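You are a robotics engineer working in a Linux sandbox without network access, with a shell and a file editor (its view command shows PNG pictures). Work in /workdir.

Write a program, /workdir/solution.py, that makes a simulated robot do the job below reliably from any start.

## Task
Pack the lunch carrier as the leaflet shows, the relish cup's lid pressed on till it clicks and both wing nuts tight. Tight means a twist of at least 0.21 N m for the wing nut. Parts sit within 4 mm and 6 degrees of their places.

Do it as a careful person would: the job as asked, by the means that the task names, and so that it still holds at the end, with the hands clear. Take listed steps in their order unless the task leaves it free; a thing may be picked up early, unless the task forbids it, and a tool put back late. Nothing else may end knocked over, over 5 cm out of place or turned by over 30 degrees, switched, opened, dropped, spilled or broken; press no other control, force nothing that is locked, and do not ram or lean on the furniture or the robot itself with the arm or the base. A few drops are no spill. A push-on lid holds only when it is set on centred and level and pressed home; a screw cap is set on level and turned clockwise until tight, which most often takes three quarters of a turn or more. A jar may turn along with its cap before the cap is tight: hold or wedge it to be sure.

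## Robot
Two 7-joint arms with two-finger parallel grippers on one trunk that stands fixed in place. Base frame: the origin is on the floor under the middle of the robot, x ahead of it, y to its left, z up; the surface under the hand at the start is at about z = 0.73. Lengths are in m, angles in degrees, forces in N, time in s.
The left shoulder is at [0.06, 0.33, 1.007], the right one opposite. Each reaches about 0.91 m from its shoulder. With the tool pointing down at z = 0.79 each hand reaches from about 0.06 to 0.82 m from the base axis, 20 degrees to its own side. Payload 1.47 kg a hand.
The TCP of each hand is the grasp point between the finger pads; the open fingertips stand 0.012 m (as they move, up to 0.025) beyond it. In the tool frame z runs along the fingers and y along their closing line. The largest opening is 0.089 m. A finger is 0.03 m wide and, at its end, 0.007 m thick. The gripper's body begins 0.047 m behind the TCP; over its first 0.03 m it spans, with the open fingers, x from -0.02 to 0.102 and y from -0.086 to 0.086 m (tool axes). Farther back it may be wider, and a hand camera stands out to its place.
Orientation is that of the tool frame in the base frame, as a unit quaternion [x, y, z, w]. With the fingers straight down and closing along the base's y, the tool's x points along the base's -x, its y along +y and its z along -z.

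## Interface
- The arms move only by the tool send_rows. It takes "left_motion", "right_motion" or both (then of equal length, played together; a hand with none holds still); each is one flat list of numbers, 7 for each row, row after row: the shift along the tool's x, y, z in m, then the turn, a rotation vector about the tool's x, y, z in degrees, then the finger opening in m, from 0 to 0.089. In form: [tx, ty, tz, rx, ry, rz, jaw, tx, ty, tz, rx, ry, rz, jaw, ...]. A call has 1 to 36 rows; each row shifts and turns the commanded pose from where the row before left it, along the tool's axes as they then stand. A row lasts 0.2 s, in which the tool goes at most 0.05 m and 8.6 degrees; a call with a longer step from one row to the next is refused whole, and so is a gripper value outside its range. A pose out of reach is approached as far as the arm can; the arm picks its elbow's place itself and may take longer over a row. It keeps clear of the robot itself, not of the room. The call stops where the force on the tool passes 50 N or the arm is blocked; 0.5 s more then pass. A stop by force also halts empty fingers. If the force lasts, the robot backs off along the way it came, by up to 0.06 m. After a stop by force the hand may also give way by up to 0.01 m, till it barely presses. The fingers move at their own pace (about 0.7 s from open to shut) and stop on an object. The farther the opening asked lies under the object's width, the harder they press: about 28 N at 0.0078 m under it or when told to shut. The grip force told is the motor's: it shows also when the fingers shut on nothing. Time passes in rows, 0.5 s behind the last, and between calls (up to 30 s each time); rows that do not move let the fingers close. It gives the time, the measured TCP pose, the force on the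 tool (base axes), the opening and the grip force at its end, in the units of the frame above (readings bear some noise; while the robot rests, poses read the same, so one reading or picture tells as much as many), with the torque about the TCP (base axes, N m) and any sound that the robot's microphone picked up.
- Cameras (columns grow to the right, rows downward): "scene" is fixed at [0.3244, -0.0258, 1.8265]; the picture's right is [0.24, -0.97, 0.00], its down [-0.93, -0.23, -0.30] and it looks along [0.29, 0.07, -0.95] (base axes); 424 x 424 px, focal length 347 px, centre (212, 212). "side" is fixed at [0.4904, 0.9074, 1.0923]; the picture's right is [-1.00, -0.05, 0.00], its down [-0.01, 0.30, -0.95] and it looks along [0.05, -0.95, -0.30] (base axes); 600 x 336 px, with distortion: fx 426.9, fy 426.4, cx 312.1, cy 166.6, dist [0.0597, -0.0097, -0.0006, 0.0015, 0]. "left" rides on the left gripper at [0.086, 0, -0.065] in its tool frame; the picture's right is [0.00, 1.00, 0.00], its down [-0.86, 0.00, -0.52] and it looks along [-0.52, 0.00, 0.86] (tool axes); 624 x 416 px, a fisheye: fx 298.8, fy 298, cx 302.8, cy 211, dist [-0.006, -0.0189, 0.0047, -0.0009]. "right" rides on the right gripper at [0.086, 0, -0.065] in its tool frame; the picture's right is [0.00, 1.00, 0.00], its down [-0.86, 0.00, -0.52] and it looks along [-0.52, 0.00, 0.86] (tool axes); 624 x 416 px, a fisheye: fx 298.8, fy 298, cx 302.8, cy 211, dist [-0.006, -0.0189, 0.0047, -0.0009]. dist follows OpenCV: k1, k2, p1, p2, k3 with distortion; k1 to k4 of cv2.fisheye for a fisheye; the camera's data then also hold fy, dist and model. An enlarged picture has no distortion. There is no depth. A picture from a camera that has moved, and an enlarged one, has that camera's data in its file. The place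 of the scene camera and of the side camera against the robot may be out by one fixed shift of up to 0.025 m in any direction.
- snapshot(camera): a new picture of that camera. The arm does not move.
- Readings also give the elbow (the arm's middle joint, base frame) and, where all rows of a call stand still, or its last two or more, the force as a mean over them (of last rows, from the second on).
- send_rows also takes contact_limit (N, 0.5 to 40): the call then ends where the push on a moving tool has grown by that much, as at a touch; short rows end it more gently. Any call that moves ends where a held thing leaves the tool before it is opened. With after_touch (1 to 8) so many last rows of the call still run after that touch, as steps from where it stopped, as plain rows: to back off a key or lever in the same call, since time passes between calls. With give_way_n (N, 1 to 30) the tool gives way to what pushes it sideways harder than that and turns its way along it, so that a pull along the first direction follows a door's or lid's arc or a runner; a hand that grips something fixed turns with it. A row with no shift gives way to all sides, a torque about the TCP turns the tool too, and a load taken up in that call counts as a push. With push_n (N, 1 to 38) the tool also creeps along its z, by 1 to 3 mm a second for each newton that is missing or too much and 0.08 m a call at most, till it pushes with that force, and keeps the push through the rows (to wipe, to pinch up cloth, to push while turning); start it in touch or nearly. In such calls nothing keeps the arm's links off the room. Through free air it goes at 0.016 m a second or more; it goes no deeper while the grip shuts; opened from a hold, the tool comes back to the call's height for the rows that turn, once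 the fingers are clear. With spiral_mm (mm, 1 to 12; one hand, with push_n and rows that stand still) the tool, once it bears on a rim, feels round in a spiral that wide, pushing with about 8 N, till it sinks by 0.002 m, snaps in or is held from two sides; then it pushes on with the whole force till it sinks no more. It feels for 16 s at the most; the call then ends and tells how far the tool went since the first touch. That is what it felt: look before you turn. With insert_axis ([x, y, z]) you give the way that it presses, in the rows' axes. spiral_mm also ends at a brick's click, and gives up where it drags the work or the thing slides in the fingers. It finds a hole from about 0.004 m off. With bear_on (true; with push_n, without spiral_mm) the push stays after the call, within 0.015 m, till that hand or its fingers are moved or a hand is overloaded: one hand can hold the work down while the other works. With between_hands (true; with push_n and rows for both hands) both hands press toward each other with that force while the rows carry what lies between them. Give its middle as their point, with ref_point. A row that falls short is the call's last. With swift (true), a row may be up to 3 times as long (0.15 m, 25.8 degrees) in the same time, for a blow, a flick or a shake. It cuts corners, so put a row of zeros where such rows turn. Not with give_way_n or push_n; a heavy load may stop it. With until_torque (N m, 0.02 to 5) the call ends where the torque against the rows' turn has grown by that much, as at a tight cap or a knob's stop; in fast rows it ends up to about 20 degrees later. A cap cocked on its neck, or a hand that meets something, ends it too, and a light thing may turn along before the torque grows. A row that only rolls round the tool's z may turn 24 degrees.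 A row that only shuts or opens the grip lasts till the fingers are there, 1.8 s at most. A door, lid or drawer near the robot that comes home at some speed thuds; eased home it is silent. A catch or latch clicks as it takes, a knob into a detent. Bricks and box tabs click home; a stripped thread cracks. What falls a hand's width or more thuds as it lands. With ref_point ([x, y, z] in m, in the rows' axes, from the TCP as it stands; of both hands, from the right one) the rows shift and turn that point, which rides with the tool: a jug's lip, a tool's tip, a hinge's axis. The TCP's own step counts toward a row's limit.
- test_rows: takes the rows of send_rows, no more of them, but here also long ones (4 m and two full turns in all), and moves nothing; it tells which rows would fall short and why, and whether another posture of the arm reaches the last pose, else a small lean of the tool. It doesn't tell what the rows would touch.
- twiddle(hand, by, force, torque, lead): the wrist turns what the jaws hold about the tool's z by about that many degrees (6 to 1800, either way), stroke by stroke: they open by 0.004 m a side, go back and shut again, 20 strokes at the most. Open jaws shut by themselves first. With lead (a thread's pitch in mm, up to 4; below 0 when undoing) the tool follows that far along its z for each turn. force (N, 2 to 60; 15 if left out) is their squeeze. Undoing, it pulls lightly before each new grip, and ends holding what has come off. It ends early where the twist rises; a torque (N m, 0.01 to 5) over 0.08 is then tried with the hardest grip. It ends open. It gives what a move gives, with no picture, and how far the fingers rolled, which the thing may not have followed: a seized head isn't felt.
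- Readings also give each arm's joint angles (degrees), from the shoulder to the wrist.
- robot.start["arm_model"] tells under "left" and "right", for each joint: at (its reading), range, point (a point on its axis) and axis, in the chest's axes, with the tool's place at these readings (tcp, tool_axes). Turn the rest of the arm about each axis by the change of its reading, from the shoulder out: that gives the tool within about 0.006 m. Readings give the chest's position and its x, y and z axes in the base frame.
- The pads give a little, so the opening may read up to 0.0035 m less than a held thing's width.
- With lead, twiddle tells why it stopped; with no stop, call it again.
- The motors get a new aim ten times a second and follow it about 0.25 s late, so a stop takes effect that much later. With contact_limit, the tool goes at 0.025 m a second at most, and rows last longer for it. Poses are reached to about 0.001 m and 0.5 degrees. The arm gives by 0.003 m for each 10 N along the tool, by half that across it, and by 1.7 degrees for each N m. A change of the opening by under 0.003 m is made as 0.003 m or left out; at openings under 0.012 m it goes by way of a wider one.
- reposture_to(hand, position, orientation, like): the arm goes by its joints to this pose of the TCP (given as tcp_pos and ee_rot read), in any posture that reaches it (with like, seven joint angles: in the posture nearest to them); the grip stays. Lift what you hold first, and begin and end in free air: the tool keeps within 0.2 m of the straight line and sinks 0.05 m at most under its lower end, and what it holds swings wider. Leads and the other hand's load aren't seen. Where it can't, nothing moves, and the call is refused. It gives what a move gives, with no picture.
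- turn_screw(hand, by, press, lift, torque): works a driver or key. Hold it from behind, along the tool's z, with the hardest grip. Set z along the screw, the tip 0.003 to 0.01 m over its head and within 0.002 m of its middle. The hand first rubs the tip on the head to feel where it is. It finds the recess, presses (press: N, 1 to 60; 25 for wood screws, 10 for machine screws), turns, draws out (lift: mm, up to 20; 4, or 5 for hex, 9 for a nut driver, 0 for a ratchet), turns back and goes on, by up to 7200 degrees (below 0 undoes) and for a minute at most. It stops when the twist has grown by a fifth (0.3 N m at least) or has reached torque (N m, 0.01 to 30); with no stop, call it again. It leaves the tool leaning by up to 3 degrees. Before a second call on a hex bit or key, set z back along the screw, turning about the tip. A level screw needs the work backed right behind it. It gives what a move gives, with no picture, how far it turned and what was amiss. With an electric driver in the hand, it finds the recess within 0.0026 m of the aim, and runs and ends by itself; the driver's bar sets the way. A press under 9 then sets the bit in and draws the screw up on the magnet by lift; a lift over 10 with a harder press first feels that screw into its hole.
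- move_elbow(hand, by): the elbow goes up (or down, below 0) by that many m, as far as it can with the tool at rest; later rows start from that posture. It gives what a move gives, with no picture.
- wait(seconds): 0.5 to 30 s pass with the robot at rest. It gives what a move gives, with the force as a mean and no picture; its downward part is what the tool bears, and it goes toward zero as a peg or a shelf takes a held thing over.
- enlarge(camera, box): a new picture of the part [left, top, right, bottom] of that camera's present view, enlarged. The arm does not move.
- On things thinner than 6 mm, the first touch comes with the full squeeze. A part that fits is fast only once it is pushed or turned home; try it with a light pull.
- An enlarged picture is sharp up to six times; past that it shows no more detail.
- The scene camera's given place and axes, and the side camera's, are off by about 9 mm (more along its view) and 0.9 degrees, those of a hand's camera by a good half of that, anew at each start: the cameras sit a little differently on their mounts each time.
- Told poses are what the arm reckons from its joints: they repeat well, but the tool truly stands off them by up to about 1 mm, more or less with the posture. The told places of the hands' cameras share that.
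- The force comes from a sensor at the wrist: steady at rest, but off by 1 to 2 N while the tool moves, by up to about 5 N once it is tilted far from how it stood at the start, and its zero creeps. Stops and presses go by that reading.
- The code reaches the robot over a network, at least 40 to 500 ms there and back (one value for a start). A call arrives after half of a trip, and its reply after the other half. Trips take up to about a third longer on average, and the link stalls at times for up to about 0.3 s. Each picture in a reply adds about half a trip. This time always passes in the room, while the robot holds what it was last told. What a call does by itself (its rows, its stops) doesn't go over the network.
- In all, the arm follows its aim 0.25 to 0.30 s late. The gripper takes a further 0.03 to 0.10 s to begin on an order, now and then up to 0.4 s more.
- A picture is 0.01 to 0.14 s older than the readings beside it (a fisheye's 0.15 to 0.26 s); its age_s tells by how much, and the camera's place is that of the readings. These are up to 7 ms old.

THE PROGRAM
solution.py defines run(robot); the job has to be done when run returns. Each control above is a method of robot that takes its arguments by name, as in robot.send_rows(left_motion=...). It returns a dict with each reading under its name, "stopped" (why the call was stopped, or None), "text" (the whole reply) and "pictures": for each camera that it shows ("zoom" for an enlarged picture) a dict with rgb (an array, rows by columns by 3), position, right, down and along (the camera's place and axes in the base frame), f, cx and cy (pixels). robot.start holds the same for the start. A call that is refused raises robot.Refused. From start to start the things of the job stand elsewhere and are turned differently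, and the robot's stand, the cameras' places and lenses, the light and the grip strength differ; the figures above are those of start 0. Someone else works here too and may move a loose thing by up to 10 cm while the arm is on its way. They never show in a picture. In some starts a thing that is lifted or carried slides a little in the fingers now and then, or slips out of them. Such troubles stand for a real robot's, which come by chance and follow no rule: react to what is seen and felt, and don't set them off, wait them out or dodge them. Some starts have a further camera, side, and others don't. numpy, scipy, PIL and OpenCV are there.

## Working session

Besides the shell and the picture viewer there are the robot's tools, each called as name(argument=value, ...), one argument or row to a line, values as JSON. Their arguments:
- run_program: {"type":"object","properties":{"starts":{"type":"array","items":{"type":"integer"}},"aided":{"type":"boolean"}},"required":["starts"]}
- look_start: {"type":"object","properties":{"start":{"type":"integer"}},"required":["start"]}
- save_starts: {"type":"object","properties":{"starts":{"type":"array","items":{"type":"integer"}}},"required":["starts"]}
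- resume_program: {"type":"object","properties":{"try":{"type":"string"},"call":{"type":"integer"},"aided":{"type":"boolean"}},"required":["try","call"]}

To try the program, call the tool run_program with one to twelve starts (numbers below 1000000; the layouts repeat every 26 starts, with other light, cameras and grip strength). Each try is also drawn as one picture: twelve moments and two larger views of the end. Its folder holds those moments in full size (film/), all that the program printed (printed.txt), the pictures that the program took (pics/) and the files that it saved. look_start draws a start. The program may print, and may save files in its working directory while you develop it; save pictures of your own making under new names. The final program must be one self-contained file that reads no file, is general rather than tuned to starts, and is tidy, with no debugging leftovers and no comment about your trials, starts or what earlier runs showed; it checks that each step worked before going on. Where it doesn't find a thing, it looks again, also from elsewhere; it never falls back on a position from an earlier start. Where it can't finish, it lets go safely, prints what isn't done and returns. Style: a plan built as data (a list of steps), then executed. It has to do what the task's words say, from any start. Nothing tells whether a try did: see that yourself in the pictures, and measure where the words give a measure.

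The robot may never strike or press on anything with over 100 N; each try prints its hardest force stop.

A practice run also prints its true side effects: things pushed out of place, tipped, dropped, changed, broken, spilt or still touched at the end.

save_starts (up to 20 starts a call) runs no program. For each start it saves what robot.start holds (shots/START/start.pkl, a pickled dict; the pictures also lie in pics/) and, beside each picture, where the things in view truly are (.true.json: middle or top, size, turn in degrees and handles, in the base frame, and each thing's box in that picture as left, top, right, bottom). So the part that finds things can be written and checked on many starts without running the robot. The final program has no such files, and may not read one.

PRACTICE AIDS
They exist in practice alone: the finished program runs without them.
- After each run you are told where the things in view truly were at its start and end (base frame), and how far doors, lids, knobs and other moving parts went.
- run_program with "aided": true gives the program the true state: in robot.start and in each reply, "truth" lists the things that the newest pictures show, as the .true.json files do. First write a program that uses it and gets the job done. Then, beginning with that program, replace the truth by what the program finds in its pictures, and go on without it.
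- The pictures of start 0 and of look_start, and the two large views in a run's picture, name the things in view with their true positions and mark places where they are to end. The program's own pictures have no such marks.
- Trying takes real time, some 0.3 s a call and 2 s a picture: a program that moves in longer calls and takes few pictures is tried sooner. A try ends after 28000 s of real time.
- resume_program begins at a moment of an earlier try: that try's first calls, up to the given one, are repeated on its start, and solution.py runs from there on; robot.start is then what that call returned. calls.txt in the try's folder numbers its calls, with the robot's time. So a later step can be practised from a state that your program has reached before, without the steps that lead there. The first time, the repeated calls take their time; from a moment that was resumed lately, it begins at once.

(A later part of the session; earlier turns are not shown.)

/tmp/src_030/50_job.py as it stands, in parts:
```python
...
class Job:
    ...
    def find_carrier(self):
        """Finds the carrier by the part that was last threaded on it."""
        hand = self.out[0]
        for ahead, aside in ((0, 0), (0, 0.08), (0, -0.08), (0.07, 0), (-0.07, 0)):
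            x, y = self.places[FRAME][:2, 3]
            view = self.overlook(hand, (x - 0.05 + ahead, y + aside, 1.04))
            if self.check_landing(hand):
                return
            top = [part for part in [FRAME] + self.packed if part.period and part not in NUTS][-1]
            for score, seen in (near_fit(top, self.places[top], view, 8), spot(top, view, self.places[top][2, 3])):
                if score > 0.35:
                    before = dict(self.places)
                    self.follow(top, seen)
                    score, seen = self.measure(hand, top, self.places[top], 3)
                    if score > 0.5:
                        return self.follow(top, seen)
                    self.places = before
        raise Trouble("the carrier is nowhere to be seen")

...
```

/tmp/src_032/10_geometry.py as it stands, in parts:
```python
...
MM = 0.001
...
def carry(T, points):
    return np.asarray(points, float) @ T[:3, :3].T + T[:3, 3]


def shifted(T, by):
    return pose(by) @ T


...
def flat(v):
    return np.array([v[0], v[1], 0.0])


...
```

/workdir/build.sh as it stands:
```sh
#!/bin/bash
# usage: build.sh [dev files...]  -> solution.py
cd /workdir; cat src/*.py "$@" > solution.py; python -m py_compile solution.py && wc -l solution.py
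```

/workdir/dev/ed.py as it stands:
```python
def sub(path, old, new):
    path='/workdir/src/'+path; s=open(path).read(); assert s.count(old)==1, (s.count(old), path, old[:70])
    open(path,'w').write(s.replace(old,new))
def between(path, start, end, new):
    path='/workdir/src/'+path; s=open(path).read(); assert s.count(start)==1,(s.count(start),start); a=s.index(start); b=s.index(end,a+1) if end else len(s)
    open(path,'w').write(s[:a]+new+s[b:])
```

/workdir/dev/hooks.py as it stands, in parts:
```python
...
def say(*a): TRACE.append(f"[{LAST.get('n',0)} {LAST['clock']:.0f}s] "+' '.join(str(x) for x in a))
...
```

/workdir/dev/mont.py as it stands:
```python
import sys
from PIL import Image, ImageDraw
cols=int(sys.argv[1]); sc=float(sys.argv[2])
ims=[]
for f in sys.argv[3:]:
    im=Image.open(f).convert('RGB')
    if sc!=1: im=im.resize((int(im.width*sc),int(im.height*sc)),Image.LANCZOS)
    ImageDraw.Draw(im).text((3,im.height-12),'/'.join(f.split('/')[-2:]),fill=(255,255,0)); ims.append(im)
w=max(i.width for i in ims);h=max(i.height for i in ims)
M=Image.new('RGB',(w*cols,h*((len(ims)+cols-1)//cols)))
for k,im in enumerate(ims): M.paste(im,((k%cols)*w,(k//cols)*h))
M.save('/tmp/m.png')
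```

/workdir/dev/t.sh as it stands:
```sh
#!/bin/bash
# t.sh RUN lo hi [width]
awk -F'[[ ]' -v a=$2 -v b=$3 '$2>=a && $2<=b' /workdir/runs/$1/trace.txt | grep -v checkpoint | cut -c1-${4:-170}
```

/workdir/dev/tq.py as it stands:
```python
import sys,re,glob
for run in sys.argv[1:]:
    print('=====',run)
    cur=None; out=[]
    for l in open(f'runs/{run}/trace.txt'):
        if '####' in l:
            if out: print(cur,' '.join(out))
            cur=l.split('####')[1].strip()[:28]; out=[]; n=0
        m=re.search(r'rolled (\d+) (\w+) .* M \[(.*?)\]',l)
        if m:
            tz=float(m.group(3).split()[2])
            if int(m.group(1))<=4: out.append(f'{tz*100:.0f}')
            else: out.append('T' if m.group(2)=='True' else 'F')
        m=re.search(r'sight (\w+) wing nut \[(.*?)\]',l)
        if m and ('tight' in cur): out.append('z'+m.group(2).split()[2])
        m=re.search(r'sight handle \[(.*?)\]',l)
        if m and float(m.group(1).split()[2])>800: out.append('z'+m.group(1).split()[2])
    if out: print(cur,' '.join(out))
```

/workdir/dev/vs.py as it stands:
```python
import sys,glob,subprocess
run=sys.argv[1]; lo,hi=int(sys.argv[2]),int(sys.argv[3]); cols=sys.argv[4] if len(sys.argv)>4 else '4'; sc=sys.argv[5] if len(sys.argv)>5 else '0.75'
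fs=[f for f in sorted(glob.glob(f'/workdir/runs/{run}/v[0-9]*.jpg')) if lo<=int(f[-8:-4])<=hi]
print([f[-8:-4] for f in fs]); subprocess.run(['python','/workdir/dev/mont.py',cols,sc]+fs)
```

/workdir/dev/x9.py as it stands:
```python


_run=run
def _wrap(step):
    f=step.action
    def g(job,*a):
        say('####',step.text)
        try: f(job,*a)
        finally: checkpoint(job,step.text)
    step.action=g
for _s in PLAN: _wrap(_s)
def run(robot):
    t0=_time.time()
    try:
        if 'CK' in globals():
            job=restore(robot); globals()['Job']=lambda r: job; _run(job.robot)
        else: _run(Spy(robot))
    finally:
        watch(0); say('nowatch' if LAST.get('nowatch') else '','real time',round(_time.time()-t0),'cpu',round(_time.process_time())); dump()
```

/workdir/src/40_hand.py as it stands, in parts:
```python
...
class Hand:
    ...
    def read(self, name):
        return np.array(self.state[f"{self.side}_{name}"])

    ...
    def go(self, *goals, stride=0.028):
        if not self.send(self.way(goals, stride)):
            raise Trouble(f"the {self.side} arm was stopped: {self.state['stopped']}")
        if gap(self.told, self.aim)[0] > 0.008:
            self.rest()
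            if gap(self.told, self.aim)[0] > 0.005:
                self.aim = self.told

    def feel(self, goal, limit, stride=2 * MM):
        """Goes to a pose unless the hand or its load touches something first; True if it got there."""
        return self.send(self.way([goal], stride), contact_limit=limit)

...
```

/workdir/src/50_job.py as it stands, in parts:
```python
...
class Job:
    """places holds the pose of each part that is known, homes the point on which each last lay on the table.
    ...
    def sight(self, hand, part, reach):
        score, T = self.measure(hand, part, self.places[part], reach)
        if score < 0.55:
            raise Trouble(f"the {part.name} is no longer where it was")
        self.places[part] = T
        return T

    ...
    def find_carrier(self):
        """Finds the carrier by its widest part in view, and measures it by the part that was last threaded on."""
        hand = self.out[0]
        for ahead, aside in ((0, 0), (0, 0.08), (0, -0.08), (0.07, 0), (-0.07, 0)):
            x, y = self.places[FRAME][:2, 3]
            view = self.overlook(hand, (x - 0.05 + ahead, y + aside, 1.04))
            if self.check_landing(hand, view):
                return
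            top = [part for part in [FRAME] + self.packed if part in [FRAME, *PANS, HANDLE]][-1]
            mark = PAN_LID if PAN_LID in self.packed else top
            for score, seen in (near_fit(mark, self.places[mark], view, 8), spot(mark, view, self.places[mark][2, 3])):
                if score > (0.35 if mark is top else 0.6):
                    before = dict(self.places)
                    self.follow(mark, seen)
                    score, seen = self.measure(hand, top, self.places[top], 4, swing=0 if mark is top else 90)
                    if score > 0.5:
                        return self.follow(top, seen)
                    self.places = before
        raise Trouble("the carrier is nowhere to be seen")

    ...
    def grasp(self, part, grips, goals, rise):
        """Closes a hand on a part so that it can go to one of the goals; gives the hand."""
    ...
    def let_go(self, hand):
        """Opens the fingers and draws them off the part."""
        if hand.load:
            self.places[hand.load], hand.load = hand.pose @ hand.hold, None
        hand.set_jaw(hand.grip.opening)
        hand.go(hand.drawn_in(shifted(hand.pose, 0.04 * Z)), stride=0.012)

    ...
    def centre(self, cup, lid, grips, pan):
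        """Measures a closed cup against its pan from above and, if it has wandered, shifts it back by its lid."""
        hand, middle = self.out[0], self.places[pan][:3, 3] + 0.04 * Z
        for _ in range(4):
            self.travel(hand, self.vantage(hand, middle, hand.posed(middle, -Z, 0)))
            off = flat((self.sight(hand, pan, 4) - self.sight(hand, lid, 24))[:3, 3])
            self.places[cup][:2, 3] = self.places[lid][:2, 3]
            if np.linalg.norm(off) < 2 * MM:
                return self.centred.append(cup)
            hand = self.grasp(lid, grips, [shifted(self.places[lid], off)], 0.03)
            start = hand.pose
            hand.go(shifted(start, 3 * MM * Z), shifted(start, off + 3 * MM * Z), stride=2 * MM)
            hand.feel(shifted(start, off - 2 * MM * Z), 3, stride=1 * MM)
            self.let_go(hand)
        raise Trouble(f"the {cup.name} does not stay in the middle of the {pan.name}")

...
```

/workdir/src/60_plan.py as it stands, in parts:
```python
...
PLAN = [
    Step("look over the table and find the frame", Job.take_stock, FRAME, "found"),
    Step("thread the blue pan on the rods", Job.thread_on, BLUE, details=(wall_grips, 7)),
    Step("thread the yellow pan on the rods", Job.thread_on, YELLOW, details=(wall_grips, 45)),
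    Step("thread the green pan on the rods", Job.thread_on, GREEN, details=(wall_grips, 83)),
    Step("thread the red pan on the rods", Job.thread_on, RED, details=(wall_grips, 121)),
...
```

resume_program(
  try="030_start111",
  call=519,
)

```text
start 111: the program ran to its end; ended at 1415 s after 231 calls; force stops 0; side effects: none; picture: runs/033_start111/film.png
truly, at the start (base frame, m): carrier frame middle [0.555, -0.083, 0.83], turned 29.0 degrees; blue lunch pan middle [0.56, -0.44, 0.759], turned 0.0 degrees; yellow lunch pan middle [0.53, 0.352, 0.759], turned 13.0 degrees; green lunch pan middle [0.56, -0.29, 0.759], turned 0.0 degrees; red lunch pan middle [0.507, 0.136, 0.759], turned 5.0 degrees; relish cup middle [0.724, 0.154, 0.75], turned -93.0 degrees; lunch pan lid middle [0.728, 0.269, 0.751], turned -93.0 degrees; carrier handle middle [0.735, -0.31, 0.778], turned -90.0 degrees; relish cup lid middle [0.72, 0.072, 0.744], turned -93.0 degrees; wing nut middle [0.791, -0.397, 0.745], turned 76.0 degrees; wing nut middle [0.693, -0.382, 0.745], turned -127.0 degrees; parts board middle [0.621, 0.194, 0.734], turned -93.0 degrees; parts board middle [0.63, -0.365, 0.734], turned -90.0 degrees
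truly, at the end (base frame, m): carrier frame middle [0.553, -0.077, 0.83], turned 30.0 degrees; blue lunch pan middle [0.554, -0.078, 0.757], turned 31.0 degrees; yellow lunch pan middle [0.554, -0.077, 0.795], turned 30.0 degrees; green lunch pan middle [0.554, -0.077, 0.833], turned 31.0 degrees; red lunch pan middle [0.553, -0.078, 0.871], turned 31.0 degrees; relish cup middle [0.552, -0.079, 0.871], turned -54.0 degrees; lunch pan lid middle [0.728, 0.269, 0.751], turned -93.0 degrees; carrier handle middle [0.735, -0.31, 0.778], turned -90.0 degrees; relish cup lid middle [0.552, -0.079, 0.88], turned -139.0 degrees; wing nut middle [0.791, -0.395, 0.745], turned 76.0 degrees; wing nut middle [0.694, -0.38, 0.745], turned -127.0 degrees; parts board middle [0.63, -0.365, 0.734], turned -90.0 degrees
[605 1123s] Could not centre the relish cup in the red pan: the right hand finds no place to look from.
[626 1162s] Could not centre the relish cup in the red pan: the right hand finds no place to look from.
[644 1197s] Could not centre the relish cup in the red pan: the right hand finds no place to look from.
[661 1231s] Could not centre the relish cup in the red pan: the right hand finds no place to look from.
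[678 1267s] Could not centre the relish cup in the red pan: the right hand finds no place to look from.
[696 1303s] Could not centre the relish cup in the red pan: the right hand finds no place to look from.
[713 1337s] Could not centre the relish cup in the red pan: the right hand finds no place to look from.
[730 1371s] Could not centre the relish cup in the red pan: the right hand finds no place to look from.
[750 1415s] Not done: centre the relish cup in the red pan; set the pan lid on the red pan; thread the handle on the rods; set the first wing nut on a rod; spin the first wing nut down; set the second wing nut on the other rod; spin the second wing nut down; tighten the first wing nut; tighten the second wing nut.
```

```bash
cd /workdir; dev/t.sh 033_start111 519 610 190; python - <<'E'
exec(open('/workdir/dev/ed.py').read())
sub('50_job.py',"self.places[pan][:3, 3] + 0.04 * Z","self.places[pan][:3, 3] + 0.05 * Z")
E
ls runs/033_start111/ck*; tail -1 runs/033_start111/trace.txt
```

```text
[519 0s] #### set the lid on the relish cup
[525 969s] seek relish cup lid z738 q0.88 [569.4 144.9 747.6] y0.0 t179.7
[525 969s] survey l (0.62, 0.29) relish cup lid:0.72 known 9
[525 969s] == relish cup lid left grip [  2.2   2.  -14.1] y42.0 t8.0 at [569.4 144.9 747.6] y0.0 t179.7
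[530 986s] sight relish cup lid [569.5 144.8 747.5] y0.0 t179.7 q0.85
[530 986s] == relish cup lid left grip [  3.   -0.3 -14.1] y-6.0 t8.0 at [569.5 144.8 747.5] y0.0 t179.7
[535 996s] sight relish cup lid [569.9 145.  747.8] y0.0 t179.8 q0.81
[537 1000s] feel True load [569.3 145.8 737.5] y86.1 t8.5 F [-0.5 -1.4  1.3]
[538 1002s] closed l [572.5 146.1 760.9] y5.8 t171.8 lag [-0.1 -0.9  1. ] F [-0.4 -1.3  1.4] M [ 0.2  -0.07 -0.03] jaw 51.5 17.4
[542 1006s] hold vs plan [ 0.2 -0.1 -1.2  0.   0.  -0.2] q0.77 jaw 51.5 17.5
[542 1006s] meeting left [ 550.   100.  1080.    88.   -22.2   22.2] along [ 0. -1.  0.] taker along [-0.1  1.  -0.1]
[547 1020s] hold vs plan [ 0.3 -0.1 -1.3  0.1  0.2 -0.2] q0.79 jaw 51.5 17.2
[555 1039s] feel True tool [ 547.7   66.8 1077.9] y-2.0 t94.2 F [-0.6  3.5 -0.3]
[556 1041s] closed r [ 549.6   65.4 1079.2] y-2.5 t94.4 lag [3.3 1.8 0.2] F [2.8 3.4 0.3] M [-0.12  0.03 -0.16] jaw 52.9 17.8
[563 1054s] hold vs plan [ 1.2  4.9  0.4  1.   0.7 -0.1] q0.61 jaw 52.9 17.9
[568 1066s] sight relish cup [552.6 -76.7 858.8] y40.0 t0.3 q0.92
[572 1071s] hold vs plan [ 0.7  3.7  1.3  0.8 -0.6 -0.1] q0.74 jaw 52.9 17.5
[573 1071s] sight relish cup [552.7 -76.9 859. ] y40.0 t0.3 q0.91
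[582 1087s] lined [-0.   0.   0.1] asked [1.2 0.1 3.2]
[583 1091s] feel False load [552.7 -76.6 875. ] y120.3 t0.2 F [-0.2  1.6  1.1]
[588 1097s] sight relish cup lid [552.6 -76.7 874.9] y120.3 t0.2 q0.93
[588 1097s] #### press the relish cup's lid home
[588 1097s] == relish cup lid right grip [-0.  -0.  34.9] y-100.0 t180.0 at [552.6 -76.7 874.9] y120.3 t0.0
[593 1104s] sight relish cup lid [552.7 -76.5 875. ] y120.3 t0.3 q0.93
[596 1110s] lined [-0.4 -0.6 -0.1] asked [0. 0. 0.]
[597 1112s] feel False tool [552.5 -76.7 911.7] y20.1 t179.8 F [-0.4  1.5  1.3]
[604 1120s] SOUND ['heard: snap'] []
[604 1120s] bearing r [552.9 -76.9 909.9] y20.0 t179.4 lag [  3.7   0.2 -12.2] F [-1.3  1.8 19.3] M [-0.29  0.05  0.01] jaw 0.0 20.2
[605 1123s] #### centre the relish cup in the red pan
[605 1123s] >>> Could not centre the relish cup in the red pan: the right hand finds no place to look from.
[605 1123s] #### look over the table and find the frame
runs/033_start111/ck_588.txt
runs/033_start111/ck_605.txt
runs/033_start111/ck_626.txt
runs/033_start111/ck_644.txt
runs/033_start111/ck_661.txt
runs/033_start111/ck_678.txt
runs/033_start111/ck_696.txt
runs/033_start111/ck_713.txt
runs/033_start111/ck_730.txt
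runs/033_start111/ck_747.txt
[750 1415s]  real time 617 cpu 59
```

```bash
cd /workdir; cat > dev/x11.py <<'E'

def _displace(job,cup,lid,grips,pan,_f=Job.centre):
    if not LAST.get('displaced'):
        LAST['displaced']=1; off=np.array([0.009,-0.008,0])
        hand=job.grasp(lid,grips,[shifted(job.places[lid],off)],0.03); start=hand.pose
        hand.go(shifted(start,3*MM*Z),shifted(start,off+3*MM*Z),stride=2*MM); hand.feel(shifted(start,off-2*MM*Z),3,stride=MM); job.let_go(hand)
        say('displaced')
    _f(job,cup,lid,grips,pan)
[s for s in PLAN if s.action is Job.centre][0].action=_displace
E
./build.sh dev/hooks.py dev/x11.py dev/x9.py
```

```text
2135 solution.py
```

run_program(
  starts=[116],
)

```text
start 116: the program ran to its end; ended at 1478 s after 1028 calls; force stops 0; side effects: none; picture: runs/034_start116/film.png
truly, at the start (base frame, m): carrier frame middle [0.546, -0.044, 0.83], turned 8.0 degrees; blue lunch pan middle [0.49, -0.463, 0.759], turned 57.0 degrees; yellow lunch pan middle [0.56, 0.28, 0.759], turned 0.0 degrees; green lunch pan middle [0.56, -0.29, 0.759], turned 0.0 degrees; red lunch pan middle [0.56, 0.13, 0.759], turned 0.0 degrees; relish cup middle [0.735, 0.17, 0.75], turned -90.0 degrees; lunch pan lid middle [0.733, 0.285, 0.751], turned -90.0 degrees; carrier handle middle [0.735, -0.31, 0.778], turned -90.0 degrees; relish cup lid middle [0.735, 0.088, 0.744], turned -90.0 degrees; wing nut middle [0.679, -0.436, 0.745], turned 38.0 degrees; wing nut middle [0.784, -0.432, 0.745], turned -98.0 degrees; parts board middle [0.63, -0.365, 0.734], turned -90.0 degrees; parts board middle [0.63, 0.205, 0.734], turned -90.0 degrees
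truly, at the end (base frame, m): carrier frame middle [0.545, -0.043, 0.83], turned 6.0 degrees; blue lunch pan middle [0.545, -0.043, 0.757], turned -174.0 degrees; yellow lunch pan middle [0.546, -0.042, 0.795], turned 6.0 degrees; green lunch pan middle [0.546, -0.042, 0.833], turned 6.0 degrees; red lunch pan middle [0.546, -0.043, 0.872], turned 6.0 degrees; relish cup middle [0.546, -0.044, 0.872], turned -33.0 degrees; lunch pan lid middle [0.545, -0.043, 0.901], turned -12.0 degrees; carrier handle middle [0.544, -0.043, 0.926], turned -174.0 degrees; relish cup lid middle [0.546, -0.044, 0.881], turned -53.0 degrees; wing nut middle [0.677, -0.437, 0.745], turned 38.0 degrees; wing nut middle [0.471, -0.05, 0.929], turned -85.0 degrees; parts board middle [0.63, -0.365, 0.734], turned -90.0 degrees
truly, parts that move: second towel arm turns from 0 (shut) to 122 (open) degrees: 77 at the start, 77 to 77 on the way, 77 at the end; lowest towel arm turns from 0 (shut) to 122 (open) degrees: 42 at the start, 42 to 42 on the way, 42 at the end
[757 1138s] Could not spin the first wing nut down: the carrier is nowhere to be seen.
[790 1179s] Could not look over the table and find the frame: the carrier is nowhere to be seen.
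[823 1220s] Could not look over the table and find the frame: the carrier is nowhere to be seen.
[856 1261s] Could not look over the table and find the frame: the carrier is nowhere to be seen.
[891 1305s] Could not look over the table and find the frame: the carrier is nowhere to be seen.
[926 1348s] Could not look over the table and find the frame: the carrier is nowhere to be seen.
[959 1389s] Could not look over the table and find the frame: the carrier is nowhere to be seen.
[993 1432s] Could not look over the table and find the frame: the carrier is nowhere to be seen.
[1026 1473s] Could not look over the table and find the frame: the carrier is nowhere to be seen.
[1028 1478s] Not done: set the second wing nut on the other rod; spin the second wing nut down; tighten the first wing nut; tighten the second wing nut.
```

```bash
cd /workdir; grep -n "untwist\|displaced" runs/034_start116/trace.txt | cut -c1-330; dev/t.sh 034_start116 330 400 170; echo ...; dev/t.sh 034_start116 700 795 170
```

```text
3:[13 40s] untwisted right [  3.5 -18.5 -21.8 115.5  -7.   81.9   6. ] [ 420.2 -481.6 1080.8] y-22.3 t179.8 clock: 39.7 left_tcp_pos: [0.4203, 0.48, 1.0312] left_ee_rot: [0.981, 0.195, 0.0, 0.002] left_force: [0.4, 0.1, -0.2] left_wrist_torque: [-0.01, 0.06, 0.0] left_opening: 0.0888 left_grasp_force: 0.0 l
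149:[378 577s] displaced
[336 509s] lined [ 0.3 -0.2  0.2] asked [-0.6  0.6 -0.4]
[337 512s] feel False load [547.9 -45.1 874.2] y39.6 t0.2 F [ 0.4 -0.4  0. ]
[341 515s] sight relish cup lid [548.1 -45.2 873.8] y39.6 t0.1 q0.94
[341 515s] #### press the relish cup's lid home
[341 515s] == relish cup lid right grip [ 0.  -0.  34.9] y-0.0 t180.0 at [548.1 -45.2 873.8] y39.6 t0.0
[347 528s] sight relish cup lid [548.3 -44.3 874.9] y39.6 t0.0 q0.94
[352 536s] lined [-0.2 -0.9  0.2] asked [ 0.7 -0.2  1.2]
[353 537s] feel False tool [548.1 -44.9 912.1] y39.8 t179.8 F [-0.2  0.3  0.5]
[359 542s] SOUND ['heard: snap'] []
[359 542s] bearing r [548.1 -44.5 910.5] y39.6 t179.5 lag [  2.6   0.7 -10.4] F [-1.2 -1.2 12.8] M [-0.07  0.02  0.  ] jaw 0.0 21.6
[360 544s] #### centre the relish cup in the red pan
[360 544s] == relish cup lid left grip [ 0.  -0.  23.6] y-80.0 t180.0 at [548.3 -44.3 874.9] y39.6 t0.0
[366 559s] sight relish cup lid [546.7 -45.6 872.8] y39.6 t0.1 q0.93
[366 559s] == relish cup lid left grip [ 0.  -0.  23.6] y-80.0 t180.0 at [546.7 -45.6 872.8] y39.6 t0.1
[371 566s] sight relish cup lid [546.8 -45.2 873. ] y39.6 t0.1 q0.95
[373 569s] feel True tool [544.4 -45.8 897.8] y-40.4 t179.8 F [ 0.4 -0.2 -0.2]
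[374 570s] closed l [544.4 -45.8 897.8] y-40.4 t179.8 lag [-1.4  2.  -1.2] F [ 0.6 -0.1 -0.1] M [0.02 0.11 0.01] jaw 52.0 18.9
[376 575s] feel False tool [551.8 -54.7 897.8] y-40.4 t179.8 F [ 0.6 -0.4  0.2]
[378 577s] displaced
[382 581s] sight red pan [547.9 -45.3 850.4] y8.1 t0.1 q0.82
[383 581s] sight relish cup lid [552.4 -55.7 872.4] y39.4 t7.0 q0.94
[383 581s] == relish cup lid right grip [ 0.5  3.  25.6] y80.0 t172.0 at [552.4 -55.7 872.4] y39.4 t7.0
[389 597s] sight relish cup lid [552.5 -55.2 873.9] y39.6 t0.1 q0.94
[389 597s] == relish cup lid right grip [ 0.5  3.  25.6] y80.0 t172.0 at [552.5 -55.2 873.9] y39.6 t0.1
[394 604s] sight relish cup lid [552.8 -55.2 873.9] y39.6 t0.1 q0.95
[396 607s] feel True tool [549.9 -52.4 898.7] y119.8 t171.8 F [ 0.1  0.  -0.4]
[397 608s] closed r [549.9 -52.3 899. ] y119.8 t171.8 lag [ 1.  -1.1  0.3] F [ 0.1  0.  -0.7] M [-0.02  0.03 -0.01] jaw 52.4 18.5
[399 612s] feel False tool [544.3 -41.2 899.1] y120.2 t171.8 F [ 0.1  0.1 -0.1]
...
[701 1060s] sight first wing nut [471.7 -48.2 920.3] y75.3 t0.4 q0.84
[705 1065s] lined [ 0.6 -0.4  0.2] asked [-0.3  0.8 -0.2]
[706 1067s] feel True tool [472.  -48.3 954.8] y75.6 t179.8 F [-0.3 -0.1 -0.7]
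[708 1072s] rolled 180 True r [472.  -48.  954.8] y-104.8 t179.8 lag [ 0.5 -0.7 -0.2] F [-0.3  0.8  1.7] M [-0.02  0.01  0.05] jaw 4.0 26.1
[714 1079s] sight first wing nut [471.9 -48.1 920. ] y-104.4 t0.5 q0.82
[718 1084s] lined [ 0.7 -0.5 -0.3] asked [-0.6  0.4 -0. ]
[719 1086s] feel True tool [472.1 -49.3 954.9] y75.7 t179.9 F [-0.1  0.3 -0.4]
[721 1092s] rolled 180 True r [472.2 -48.6 954.2] y-104.3 t179.7 lag [ 0.6 -1.1  0.3] F [-1.   3.1 -0.4] M [-0.1   0.03  0.05] jaw 4.0 25.4
[727 1098s] sight first wing nut [471.8 -49.7 919. ] y76.2 t0.3 q0.85
[731 1104s] lined [ 0.3 -0.2 -0.2] asked [-0.6  0.9  0.2]
[732 1106s] feel True tool [472.5 -50.2 954. ] y76.2 t179.7 F [-0.2 -0.1 -0.2]
[734 1112s] stop: stopped in row 17 (right hand): the torque grew by the amount asked; the commanded pose is now the measured on
[734 1112s] rolled 180 False r [471.9 -49.7 954.3] y-85.7 t180.0 lag [0. 0. 0.] F [-0.1  0.7  0.3] M [ 0.02  0.01 -0.03] jaw 4.0 26.2
[757 1138s] >>> Could not spin the first wing nut down: the carrier is nowhere to be seen.
[757 1138s] #### look over the table and find the frame
[763 1149s] survey l (0.62, 0.29)  known 10
[770 1158s] survey r (0.62, 0.29)  known 10
[790 1179s] >>> Could not look over the table and find the frame: the carrier is nowhere to be seen.
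[790 1179s] #### look over the table and find the frame
```

```bash
cd /workdir; dev/t.sh 034_start116 400 412 170; ls runs/034_start116/v07[3-5]* | xargs -n1 basename | tr '\n' ' '; python dev/vs.py 034_start116 737 757 3 0.8
```

```text
[405 622s] sight red pan [548.4 -43.9 851.5] y8.1 t0.5 q0.83
[406 622s] sight relish cup lid [545.7 -44.8 871.2] y39.6 t0.8 q0.95
[406 622s] == relish cup lid right grip [ 0.  -0.  23.6] y-20.0 t180.0 at [545.7 -44.8 871.2] y39.6 t0.8
[410 628s] sight relish cup lid [546.5 -44.3 873.4] y39.6 t0.1 q0.95
[410 628s] == relish cup lid right grip [ 0.  -0.  23.6] y-20.0 t180.0 at [546.5 -44.3 873.4] y39.6 t0.1
v0740.jpg v0744.jpg v0748.jpg v0753.jpg v0757.jpg ['0740', '0744', '0748', '0753', '0757']
```

View /tmp/m.png

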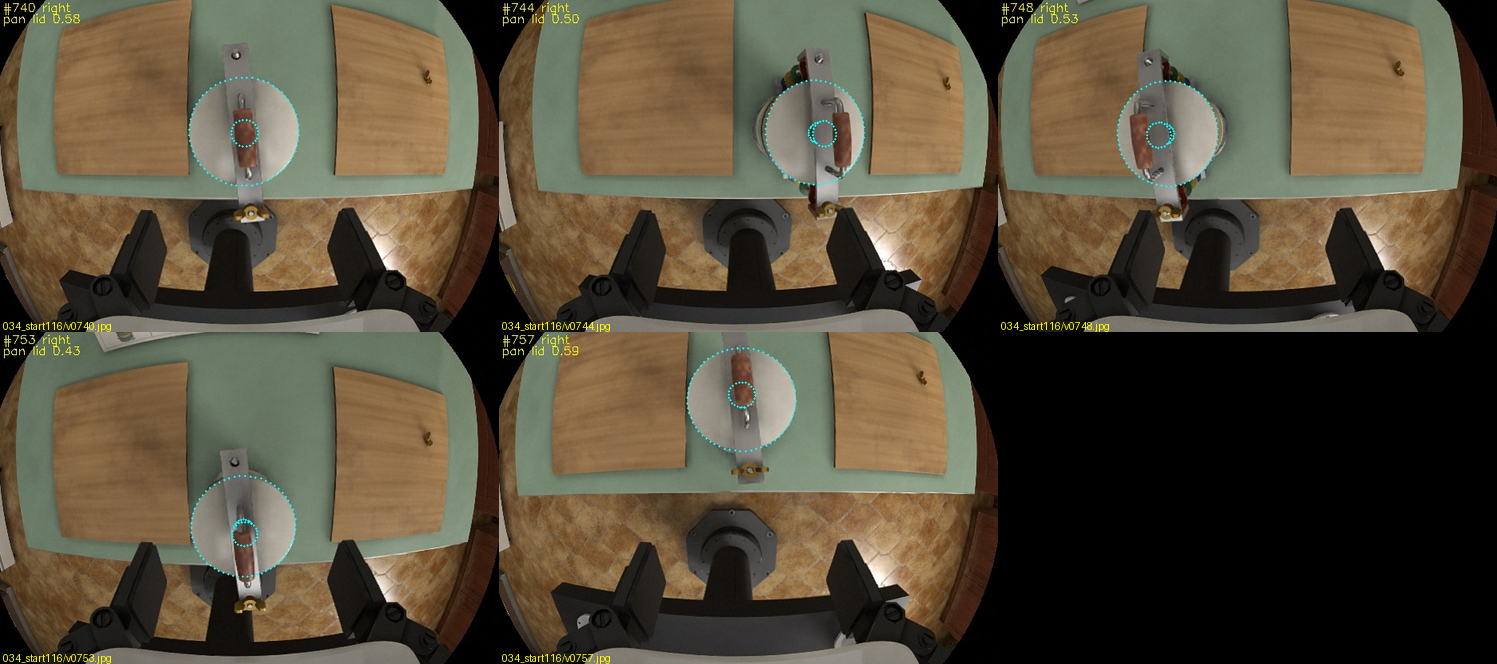

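```bash
cd /workdir; python - <<'E'
exec(open('/workdir/dev/ed.py').read())
sub('50_job.py',"if score > (0.35 if mark is top else 0.6):","if score > 0.35:")
E
dev/t.sh 034_start116 410 450 170; python dev/mont.py 4 0.7 runs/034_start116/v038[23].jpg runs/034_start116/v040[56].jpg
```

```text
[410 628s] sight relish cup lid [546.5 -44.3 873.4] y39.6 t0.1 q0.95
[410 628s] == relish cup lid right grip [ 0.  -0.  23.6] y-20.0 t180.0 at [546.5 -44.3 873.4] y39.6 t0.1
[414 634s] sight relish cup lid [546.2 -44.5 873.5] y39.6 t0.1 q0.93
[416 637s] feel True tool [546.3 -45.1 896.8] y19.5 t179.9 F [-0.1 -0.1 -0.3]
[417 638s] closed r [546.4 -45.2 897.2] y19.5 t179.9 lag [-0.   0.7 -0.1] F [ 0.1  0.1 -0.1] M [0.   0.02 0.01] jaw 52.8 18.5
[419 641s] feel False tool [548.7 -44.9 897.3] y19.5 t179.9 F [0.2 0.  0.3]
[425 648s] sight red pan [548.2 -44.  851.4] y8.1 t0.6 q0.83
[426 648s] sight relish cup lid [548.2 -45.2 871.1] y39.6 t0.6 q0.95
[426 648s] #### set the pan lid on the red pan
[426 648s] == pan lid left grip [ 0.  -0.  35.4] y-80.0 t180.0 at [734.5 284.6 738.9] y0.0 t0.5
[432 661s] sight pan lid [733.4 284.  736.9] y-0.0 t0.1 q0.96
[432 661s] == pan lid left grip [ 0.  -0.  35.4] y-80.0 t180.0 at [733.4 284.  736.9] y-0.0 t0.1
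[436 665s] sight pan lid [733.5 284.4 737.2] y-0.0 t0.1 q0.94
[438 668s] feel True tool [731.2 281.5 771.5] y-80.3 t179.7 F [ 0.4 -0.5 -0.3]
[439 670s] closed l [731.4 281.2 772.3] y-80.3 t179.7 lag [2.9 2.6 0.3] F [-0.7 -0.7  2. ] M [ 0.1  -0.06  0.02] jaw 24.4 25.4
[443 674s] hold vs plan [-0.4  3.   0.6  0.3 -0.1  0.3] q0.86 jaw 24.4 25.2
[447 682s] sight red pan [548.8 -44.  848.8] y7.9 t1.8 q0.82
```

View /tmp/m.png

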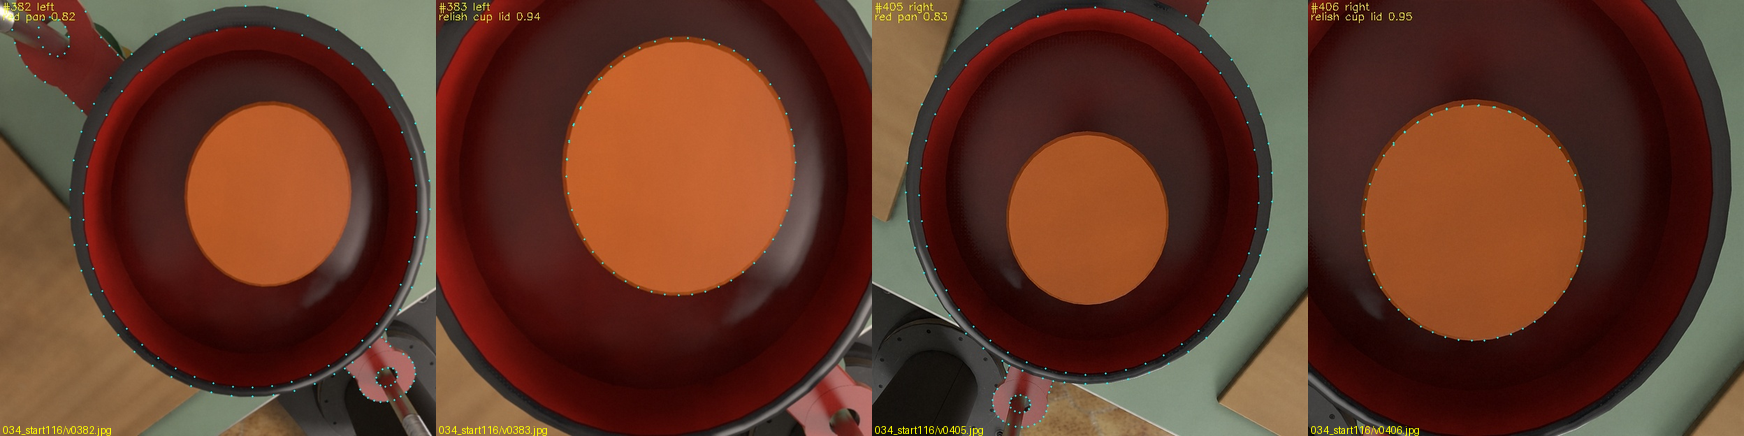

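```bash
cd /workdir; python - <<'E'
exec(open('/workdir/dev/ed.py').read())
sub('50_job.py','''            off = flat((self.sight(hand, pan, 4) - self.sight(hand, lid, 24))[:3, 3])
''','''            off = flat(carry(self.sight(hand, pan, 4), 41 * MM * Z) - carry(self.sight(hand, lid, 24), 11 * MM * Z))
''')
E
./build.sh dev/hooks.py dev/x9.py
```

```text
2126 solution.py
```

run_program(
  starts=[118,119],
)

```text
start 118: the program ran to its end; ended at 1757 s after 1047 calls; force stops 0; side effects: none; picture: runs/035_start118/film.png
truly, at the start (base frame, m): carrier frame middle [0.54, -0.069, 0.83], turned 3.0 degrees; blue lunch pan middle [0.531, -0.459, 0.759], turned -31.0 degrees; yellow lunch pan middle [0.548, 0.348, 0.759], turned 44.0 degrees; green lunch pan middle [0.56, -0.29, 0.759], turned 0.0 degrees; red lunch pan middle [0.56, 0.13, 0.759], turned 0.0 degrees; relish cup middle [0.724, 0.187, 0.75], turned -167.0 degrees; lunch pan lid middle [0.733, 0.285, 0.751], turned -90.0 degrees; carrier handle middle [0.735, -0.31, 0.778], turned -90.0 degrees; relish cup lid middle [0.735, 0.088, 0.744], turned -90.0 degrees; wing nut middle [0.782, -0.374, 0.745], turned 123.0 degrees; wing nut middle [0.763, -0.431, 0.745], turned 81.0 degrees; parts board middle [0.63, 0.205, 0.734], turned -90.0 degrees
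truly, at the end (base frame, m): carrier frame middle [0.535, -0.069, 0.83], turned -4.0 degrees; blue lunch pan middle [0.535, -0.068, 0.757], turned -4.0 degrees; yellow lunch pan middle [0.535, -0.068, 0.795], turned -4.0 degrees; green lunch pan middle [0.536, -0.068, 0.833], turned -4.0 degrees; red lunch pan middle [0.536, -0.069, 0.871], turned -4.0 degrees; relish cup middle [0.535, -0.068, 0.871], turned 148.0 degrees; lunch pan lid middle [0.534, -0.069, 0.9], turned -136.0 degrees; carrier handle middle [0.536, -0.068, 0.925], turned 176.0 degrees; relish cup lid middle [0.535, -0.068, 0.88], turned -96.0 degrees; wing nut middle [0.461, -0.064, 0.929], turned -5.0 degrees; wing nut middle [0.609, -0.074, 0.929], turned 159.0 degrees; parts board middle [0.63, -0.365, 0.734], turned -90.0 degrees
truly, parts that move: second towel arm turns from 0 (shut) to 122 (open) degrees: 77 at the start, 77 to 77 on the way, 77 at the end; lowest towel arm turns from 0 (shut) to 122 (open) degrees: 42 at the start, 42 to 42 on the way, 42 at the end
[226 382s] Could not set the relish cup in the red pan: the relish cup is no longer where it was.
[1047 1757s] The carrier is packed and both wing nuts are tight.

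start 119: the program ran to its end; ended at 1876 s after 985 calls; force stops 0; side effects: none; picture: runs/035_start119/film.png
truly, at the start (base frame, m): carrier frame middle [0.611, 0.067, 0.83], turned -81.0 degrees; blue lunch pan middle [0.61, -0.29, 0.759], turned 0.0 degrees; yellow lunch pan middle [0.594, 0.442, 0.759], turned 148.0 degrees; green lunch pan middle [0.61, -0.14, 0.759], turned 0.0 degrees; red lunch pan middle [0.601, 0.282, 0.759], turned -2.0 degrees; relish cup middle [0.778, 0.315, 0.75], turned -92.0 degrees; lunch pan lid middle [0.78, 0.43, 0.751], turned -92.0 degrees; carrier handle middle [0.785, -0.16, 0.778], turned -90.0 degrees; relish cup lid middle [0.774, 0.233, 0.744], turned -92.0 degrees; wing nut middle [0.724, -0.27, 0.745], turned -177.0 degrees; wing nut middle [0.744, -0.24, 0.745], turned -179.0 degrees; parts board middle [0.674, 0.354, 0.734], turned -92.0 degrees
truly, at the end (base frame, m): carrier frame middle [0.613, 0.072, 0.83], turned -79.0 degrees; blue lunch pan middle [0.614, 0.072, 0.757], turned 101.0 degrees; yellow lunch pan middle [0.613, 0.072, 0.795], turned -79.0 degrees; green lunch pan middle [0.613, 0.072, 0.833], turned 101.0 degrees; red lunch pan middle [0.613, 0.072, 0.871], turned -79.0 degrees; relish cup middle [0.613, 0.073, 0.871], turned 110.0 degrees; lunch pan lid middle [0.611, 0.071, 0.9], turned 29.0 degrees; carrier handle middle [0.613, 0.072, 0.925], turned -79.0 degrees; relish cup lid middle [0.613, 0.073, 0.88], turned -52.0 degrees; wing nut middle [0.599, 0.145, 0.929], turned 34.0 degrees; wing nut middle [0.627, -0.001, 0.929], turned 127.0 degrees; parts board middle [0.674, 0.354, 0.734], turned -92.0 degrees
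[985 1876s] The carrier is packed and both wing nuts are tight.
```

```bash
cd /workdir; python dev/tq.py 035_start118 035_start119; for r in 035_start118 035_start119; do grep -A3 "#### centre" runs/$r/trace.txt | cut -c1-150; grep "follow\|untwist" runs/$r/trace.txt | cut -c1-150; tail -1 runs/$r/trace.txt; done
```

```text
===== 035_start118
thread the handle on the rod z884.2
spin the first wing nut down T T T T T T T T T T T T F
spin the second wing nut dow T T T T T T T T T T T T F
tighten the first wing nut z919.5 z919.4 12 12 16 11 16 21 22 25 26 31 38 45 48
tighten the second wing nut z919.8 z920. 13 15 19 23 27 34 32 33 36 37
tighten the first wing nut z919.4 z919.1 43 43
===== 035_start119
thread the handle on the rod z885.4
spin the first wing nut down T T T T T T T T T T T T F
spin the second wing nut dow T T T T T T T T T T T F
tighten the first wing nut z919.3 z919.7 27 34 37 43 48
tighten the second wing nut z919.3 z919.2 8 10 10 13 15 18 16 17 22 25 24 26 26 28 33 40 39
tighten the first wing nut z918.8 z918.5 54 56
[344 567s] #### centre the relish cup in the red pan
[348 572s] sight red pan [541.  -70.8 852.1] y2.5 t0.3 q0.85
[349 572s] sight relish cup lid [538.2 -70.7 873.9] y-0.1 t4.9 q0.98
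[349 572s] == relish cup lid right grip [ 0.  -0.  23.6] y-0.0 t180.0 at [538.2 -70.7 873.9] y-0.1 t4.9
[23 54s] follow frame [539.7 -65.7 731. ] y3.3 t0.0 q0.67 frame [539.7 -65.7 730.1] y-176.7 t0.0
[24 54s] follow frame [539.8 -67.8 733. ] y-177.0 t0.0 q0.71 frame [539.8 -67.8 730.1] y-177.0 t0.0
[242 414s] follow red pan [540.6 -69.2 850.8] y2.5 t0.8 q0.79 frame [540.2 -68.8 730.1] y-177.4 t0.0
[243 414s] follow red pan [540.7 -69.2 851.3] y2.5 t0.4 q0.82 frame [540.3 -68.7 730.1] y-177.5 t0.0
[692 1145s] follow pan lid [540.3 -69.  886.9] y-40.1 t2.6 q0.54 frame [540.6 -67.2 729.9] y-177.3 t0.0
[693 1145s] follow handle [540.8 -67.4 883.9] y3.3 t0.1 q0.80 frame [539.9 -67.9 729.9] y-176.8 t0.0
[924 1542s] follow pan lid [535.8 -69.4 887.1] y-39.7 t3.7 q0.54 frame [536.1 -67.6 730.2] y-176.9 t0.0
[925 1542s] follow handle [533.3 -68.  884.8] y-2.3 t2.2 q0.76 frame [532.4 -68.4 730.2] y177.7 t0.0
[969 1614s] follow pan lid [535.2 -69.6 887. ] y-45.2 t2.9 q0.58 frame [535.7 -67.8 730.2] y177.7 t0.0
[970 1614s] follow handle [536.1 -68.  883.7] y-2.6 t0.2 q0.85 frame [535.2 -68.4 730.2] y177.3 t0.0
[1010 1686s] follow pan lid [536.7 -70.1 887.4] y-45.5 t1.1 q0.56 frame [537.2 -68.4 730.2] y177.3 t0.0
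[1011 1686s] follow handle [537.4 -68.3 884.5] y-3.1 t0.5 q0.85 frame [536.5 -68.7 730.2] y176.8 t0.0
[1044 1750s] follow pan lid [534.6 -68.4 887. ] y-46.0 t1.2 q0.58 frame [535.1 -66.6 730.2] y176.8 t0.0
[1045 1750s] follow handle [536.2 -67.9 883.6] y-3.4 t0.4 q0.85 frame [535.3 -68.3 730.2] y176.5 t0.0
[1047 1757s]  real time 2499 cpu 101
[328 617s] #### centre the relish cup in the red pan
[332 622s] sight red pan [611.5  67.6 851.1] y99.5 t0.1 q0.82
[333 622s] sight relish cup lid [611.3  68.5 873.9] y39.6 t0.2 q0.97
[333 622s] checkpoint centre the relish cup in the red pan 333
[23 55s] follow frame [611.9  68.  728.2] y99.4 t0.0 q0.62 frame [611.9  68.  729.6] y99.4 t0.0
[24 55s] follow frame [612.2  67.9 728.9] y99.2 t0.0 q0.77 frame [612.2  67.9 729.6] y99.2 t0.0
[629 1169s] follow pan lid [614.8  66.1 888.7] y120.1 t2.8 q0.62 frame [614.3  66.2 729.7] y99.1 t0.0
[630 1169s] follow handle [614.2  66.2 884.9] y101.4 t1.0 q0.75 frame [613.3  63.8 729.7] y100.8 t0.0
[849 1601s] follow pan lid [614.4  72.6 886.8] y122.1 t0.4 q0.60 frame [613.8  72.6 730.1] y101.1 t0.0
[850 1601s] follow handle [613.8  72.7 883.4] y101.7 t0.1 q0.78 frame [612.9  70.3 730.1] y101.0 t0.0
[889 1680s] follow pan lid [613.2  72.4 887.2] y122.0 t2.0 q0.62 frame [612.6  72.4 730.1] y101.0 t0.0
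[890 1680s] follow handle [613.7  72.4 884. ] y101.4 t0.3 q0.75 frame [612.7  70.  730.1] y100.8 t0.0
[900 1713s] untwisted right [  2.5 -17.2 -21.2 114.6  -6.   82.    5.1] [ 424.1 -481.7 1079.6] y-22.0 t179.5 clock: 1713.1 left_tcp_pos: [0.5987, 0.14
[943 1784s] follow pan lid [611.9  72.5 886.6] y121.7 t3.5 q0.62 frame [611.4  72.6 730.1] y100.8 t0.0
[944 1784s] follow handle [613.5  73.3 883.3] y101.3 t0.1 q0.81 frame [612.5  70.9 730.1] y100.7 t0.0
[982 1867s] follow pan lid [612.1  72.  887.5] y121.6 t2.0 q0.62 frame [611.5  72.1 730.1] y100.7 t0.0
[983 1867s] follow handle [613.6  72.9 884.2] y101.2 t0.3 q0.76 frame [612.6  70.5 730.1] y100.6 t0.0
[985 1876s]  real time 2750 cpu 91
```

```bash
cd /workdir; ./build.sh dev/hooks.py runs/031_start108/ck_278.txt dev/x9.py
```

```text
2127 solution.py
```

resume_program(
  try="031_start108",
  call=278,
)

```text
start 108: the program ran to its end; ended at 1872 s after 821 calls; force stops 0; side effects: none; picture: runs/036_start108/film.png
truly, at the start (base frame, m): carrier frame middle [0.55, -0.075, 0.83], turned -105.0 degrees; blue lunch pan middle [0.537, -0.465, 0.759], turned 61.0 degrees; yellow lunch pan middle [0.562, 0.319, 0.759], turned 111.0 degrees; green lunch pan middle [0.56, -0.29, 0.759], turned 0.0 degrees; red lunch pan middle [0.559, 0.136, 0.759], turned -1.0 degrees; relish cup middle [0.735, 0.173, 0.75], turned -91.0 degrees; lunch pan lid middle [0.735, 0.288, 0.751], turned -91.0 degrees; carrier handle middle [0.735, -0.31, 0.778], turned -90.0 degrees; relish cup lid middle [0.733, 0.091, 0.744], turned -91.0 degrees; wing nut middle [0.691, -0.415, 0.745], turned -40.0 degrees; wing nut middle [0.784, -0.398, 0.745], turned 95.0 degrees; parts board middle [0.63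, 0.21, 0.734], turned -91.0 degrees; parts board middle [0.63, -0.365, 0.734], turned -90.0 degrees
truly, at the end (base frame, m): carrier frame middle [0.547, -0.075, 0.83], turned -107.0 degrees; blue lunch pan middle [0.548, -0.076, 0.757], turned 73.0 degrees; yellow lunch pan middle [0.548, -0.075, 0.795], turned -107.0 degrees; green lunch pan middle [0.548, -0.075, 0.833], turned 72.0 degrees; red lunch pan middle [0.548, -0.075, 0.871], turned 73.0 degrees; relish cup middle [0.549, -0.075, 0.871], turned -107.0 degrees; lunch pan lid middle [0.547, -0.075, 0.9], turned -74.0 degrees; carrier handle middle [0.548, -0.075, 0.925], turned -107.0 degrees; relish cup lid middle [0.549, -0.075, 0.88], turned -74.0 degrees; wing nut middle [0.57, -0.005, 0.929], turned 27.0 degrees; wing nut middle [0.525, -0.146, 0.929], turned 142.0 degrees; parts board middle [0.63, -0.365, 0.734], turned -90.0 degrees
truly, parts that move: second towel arm turns from 0 (shut) to 122 (open) degrees: 77 at the start, 77 to 77 on the way, 77 at the end; lowest towel arm turns from 0 (shut) to 122 (open) degrees: 42 at the start, 42 to 42 on the way, 42 at the end
[1099 1872s] The carrier is packed and both wing nuts are tight.
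```

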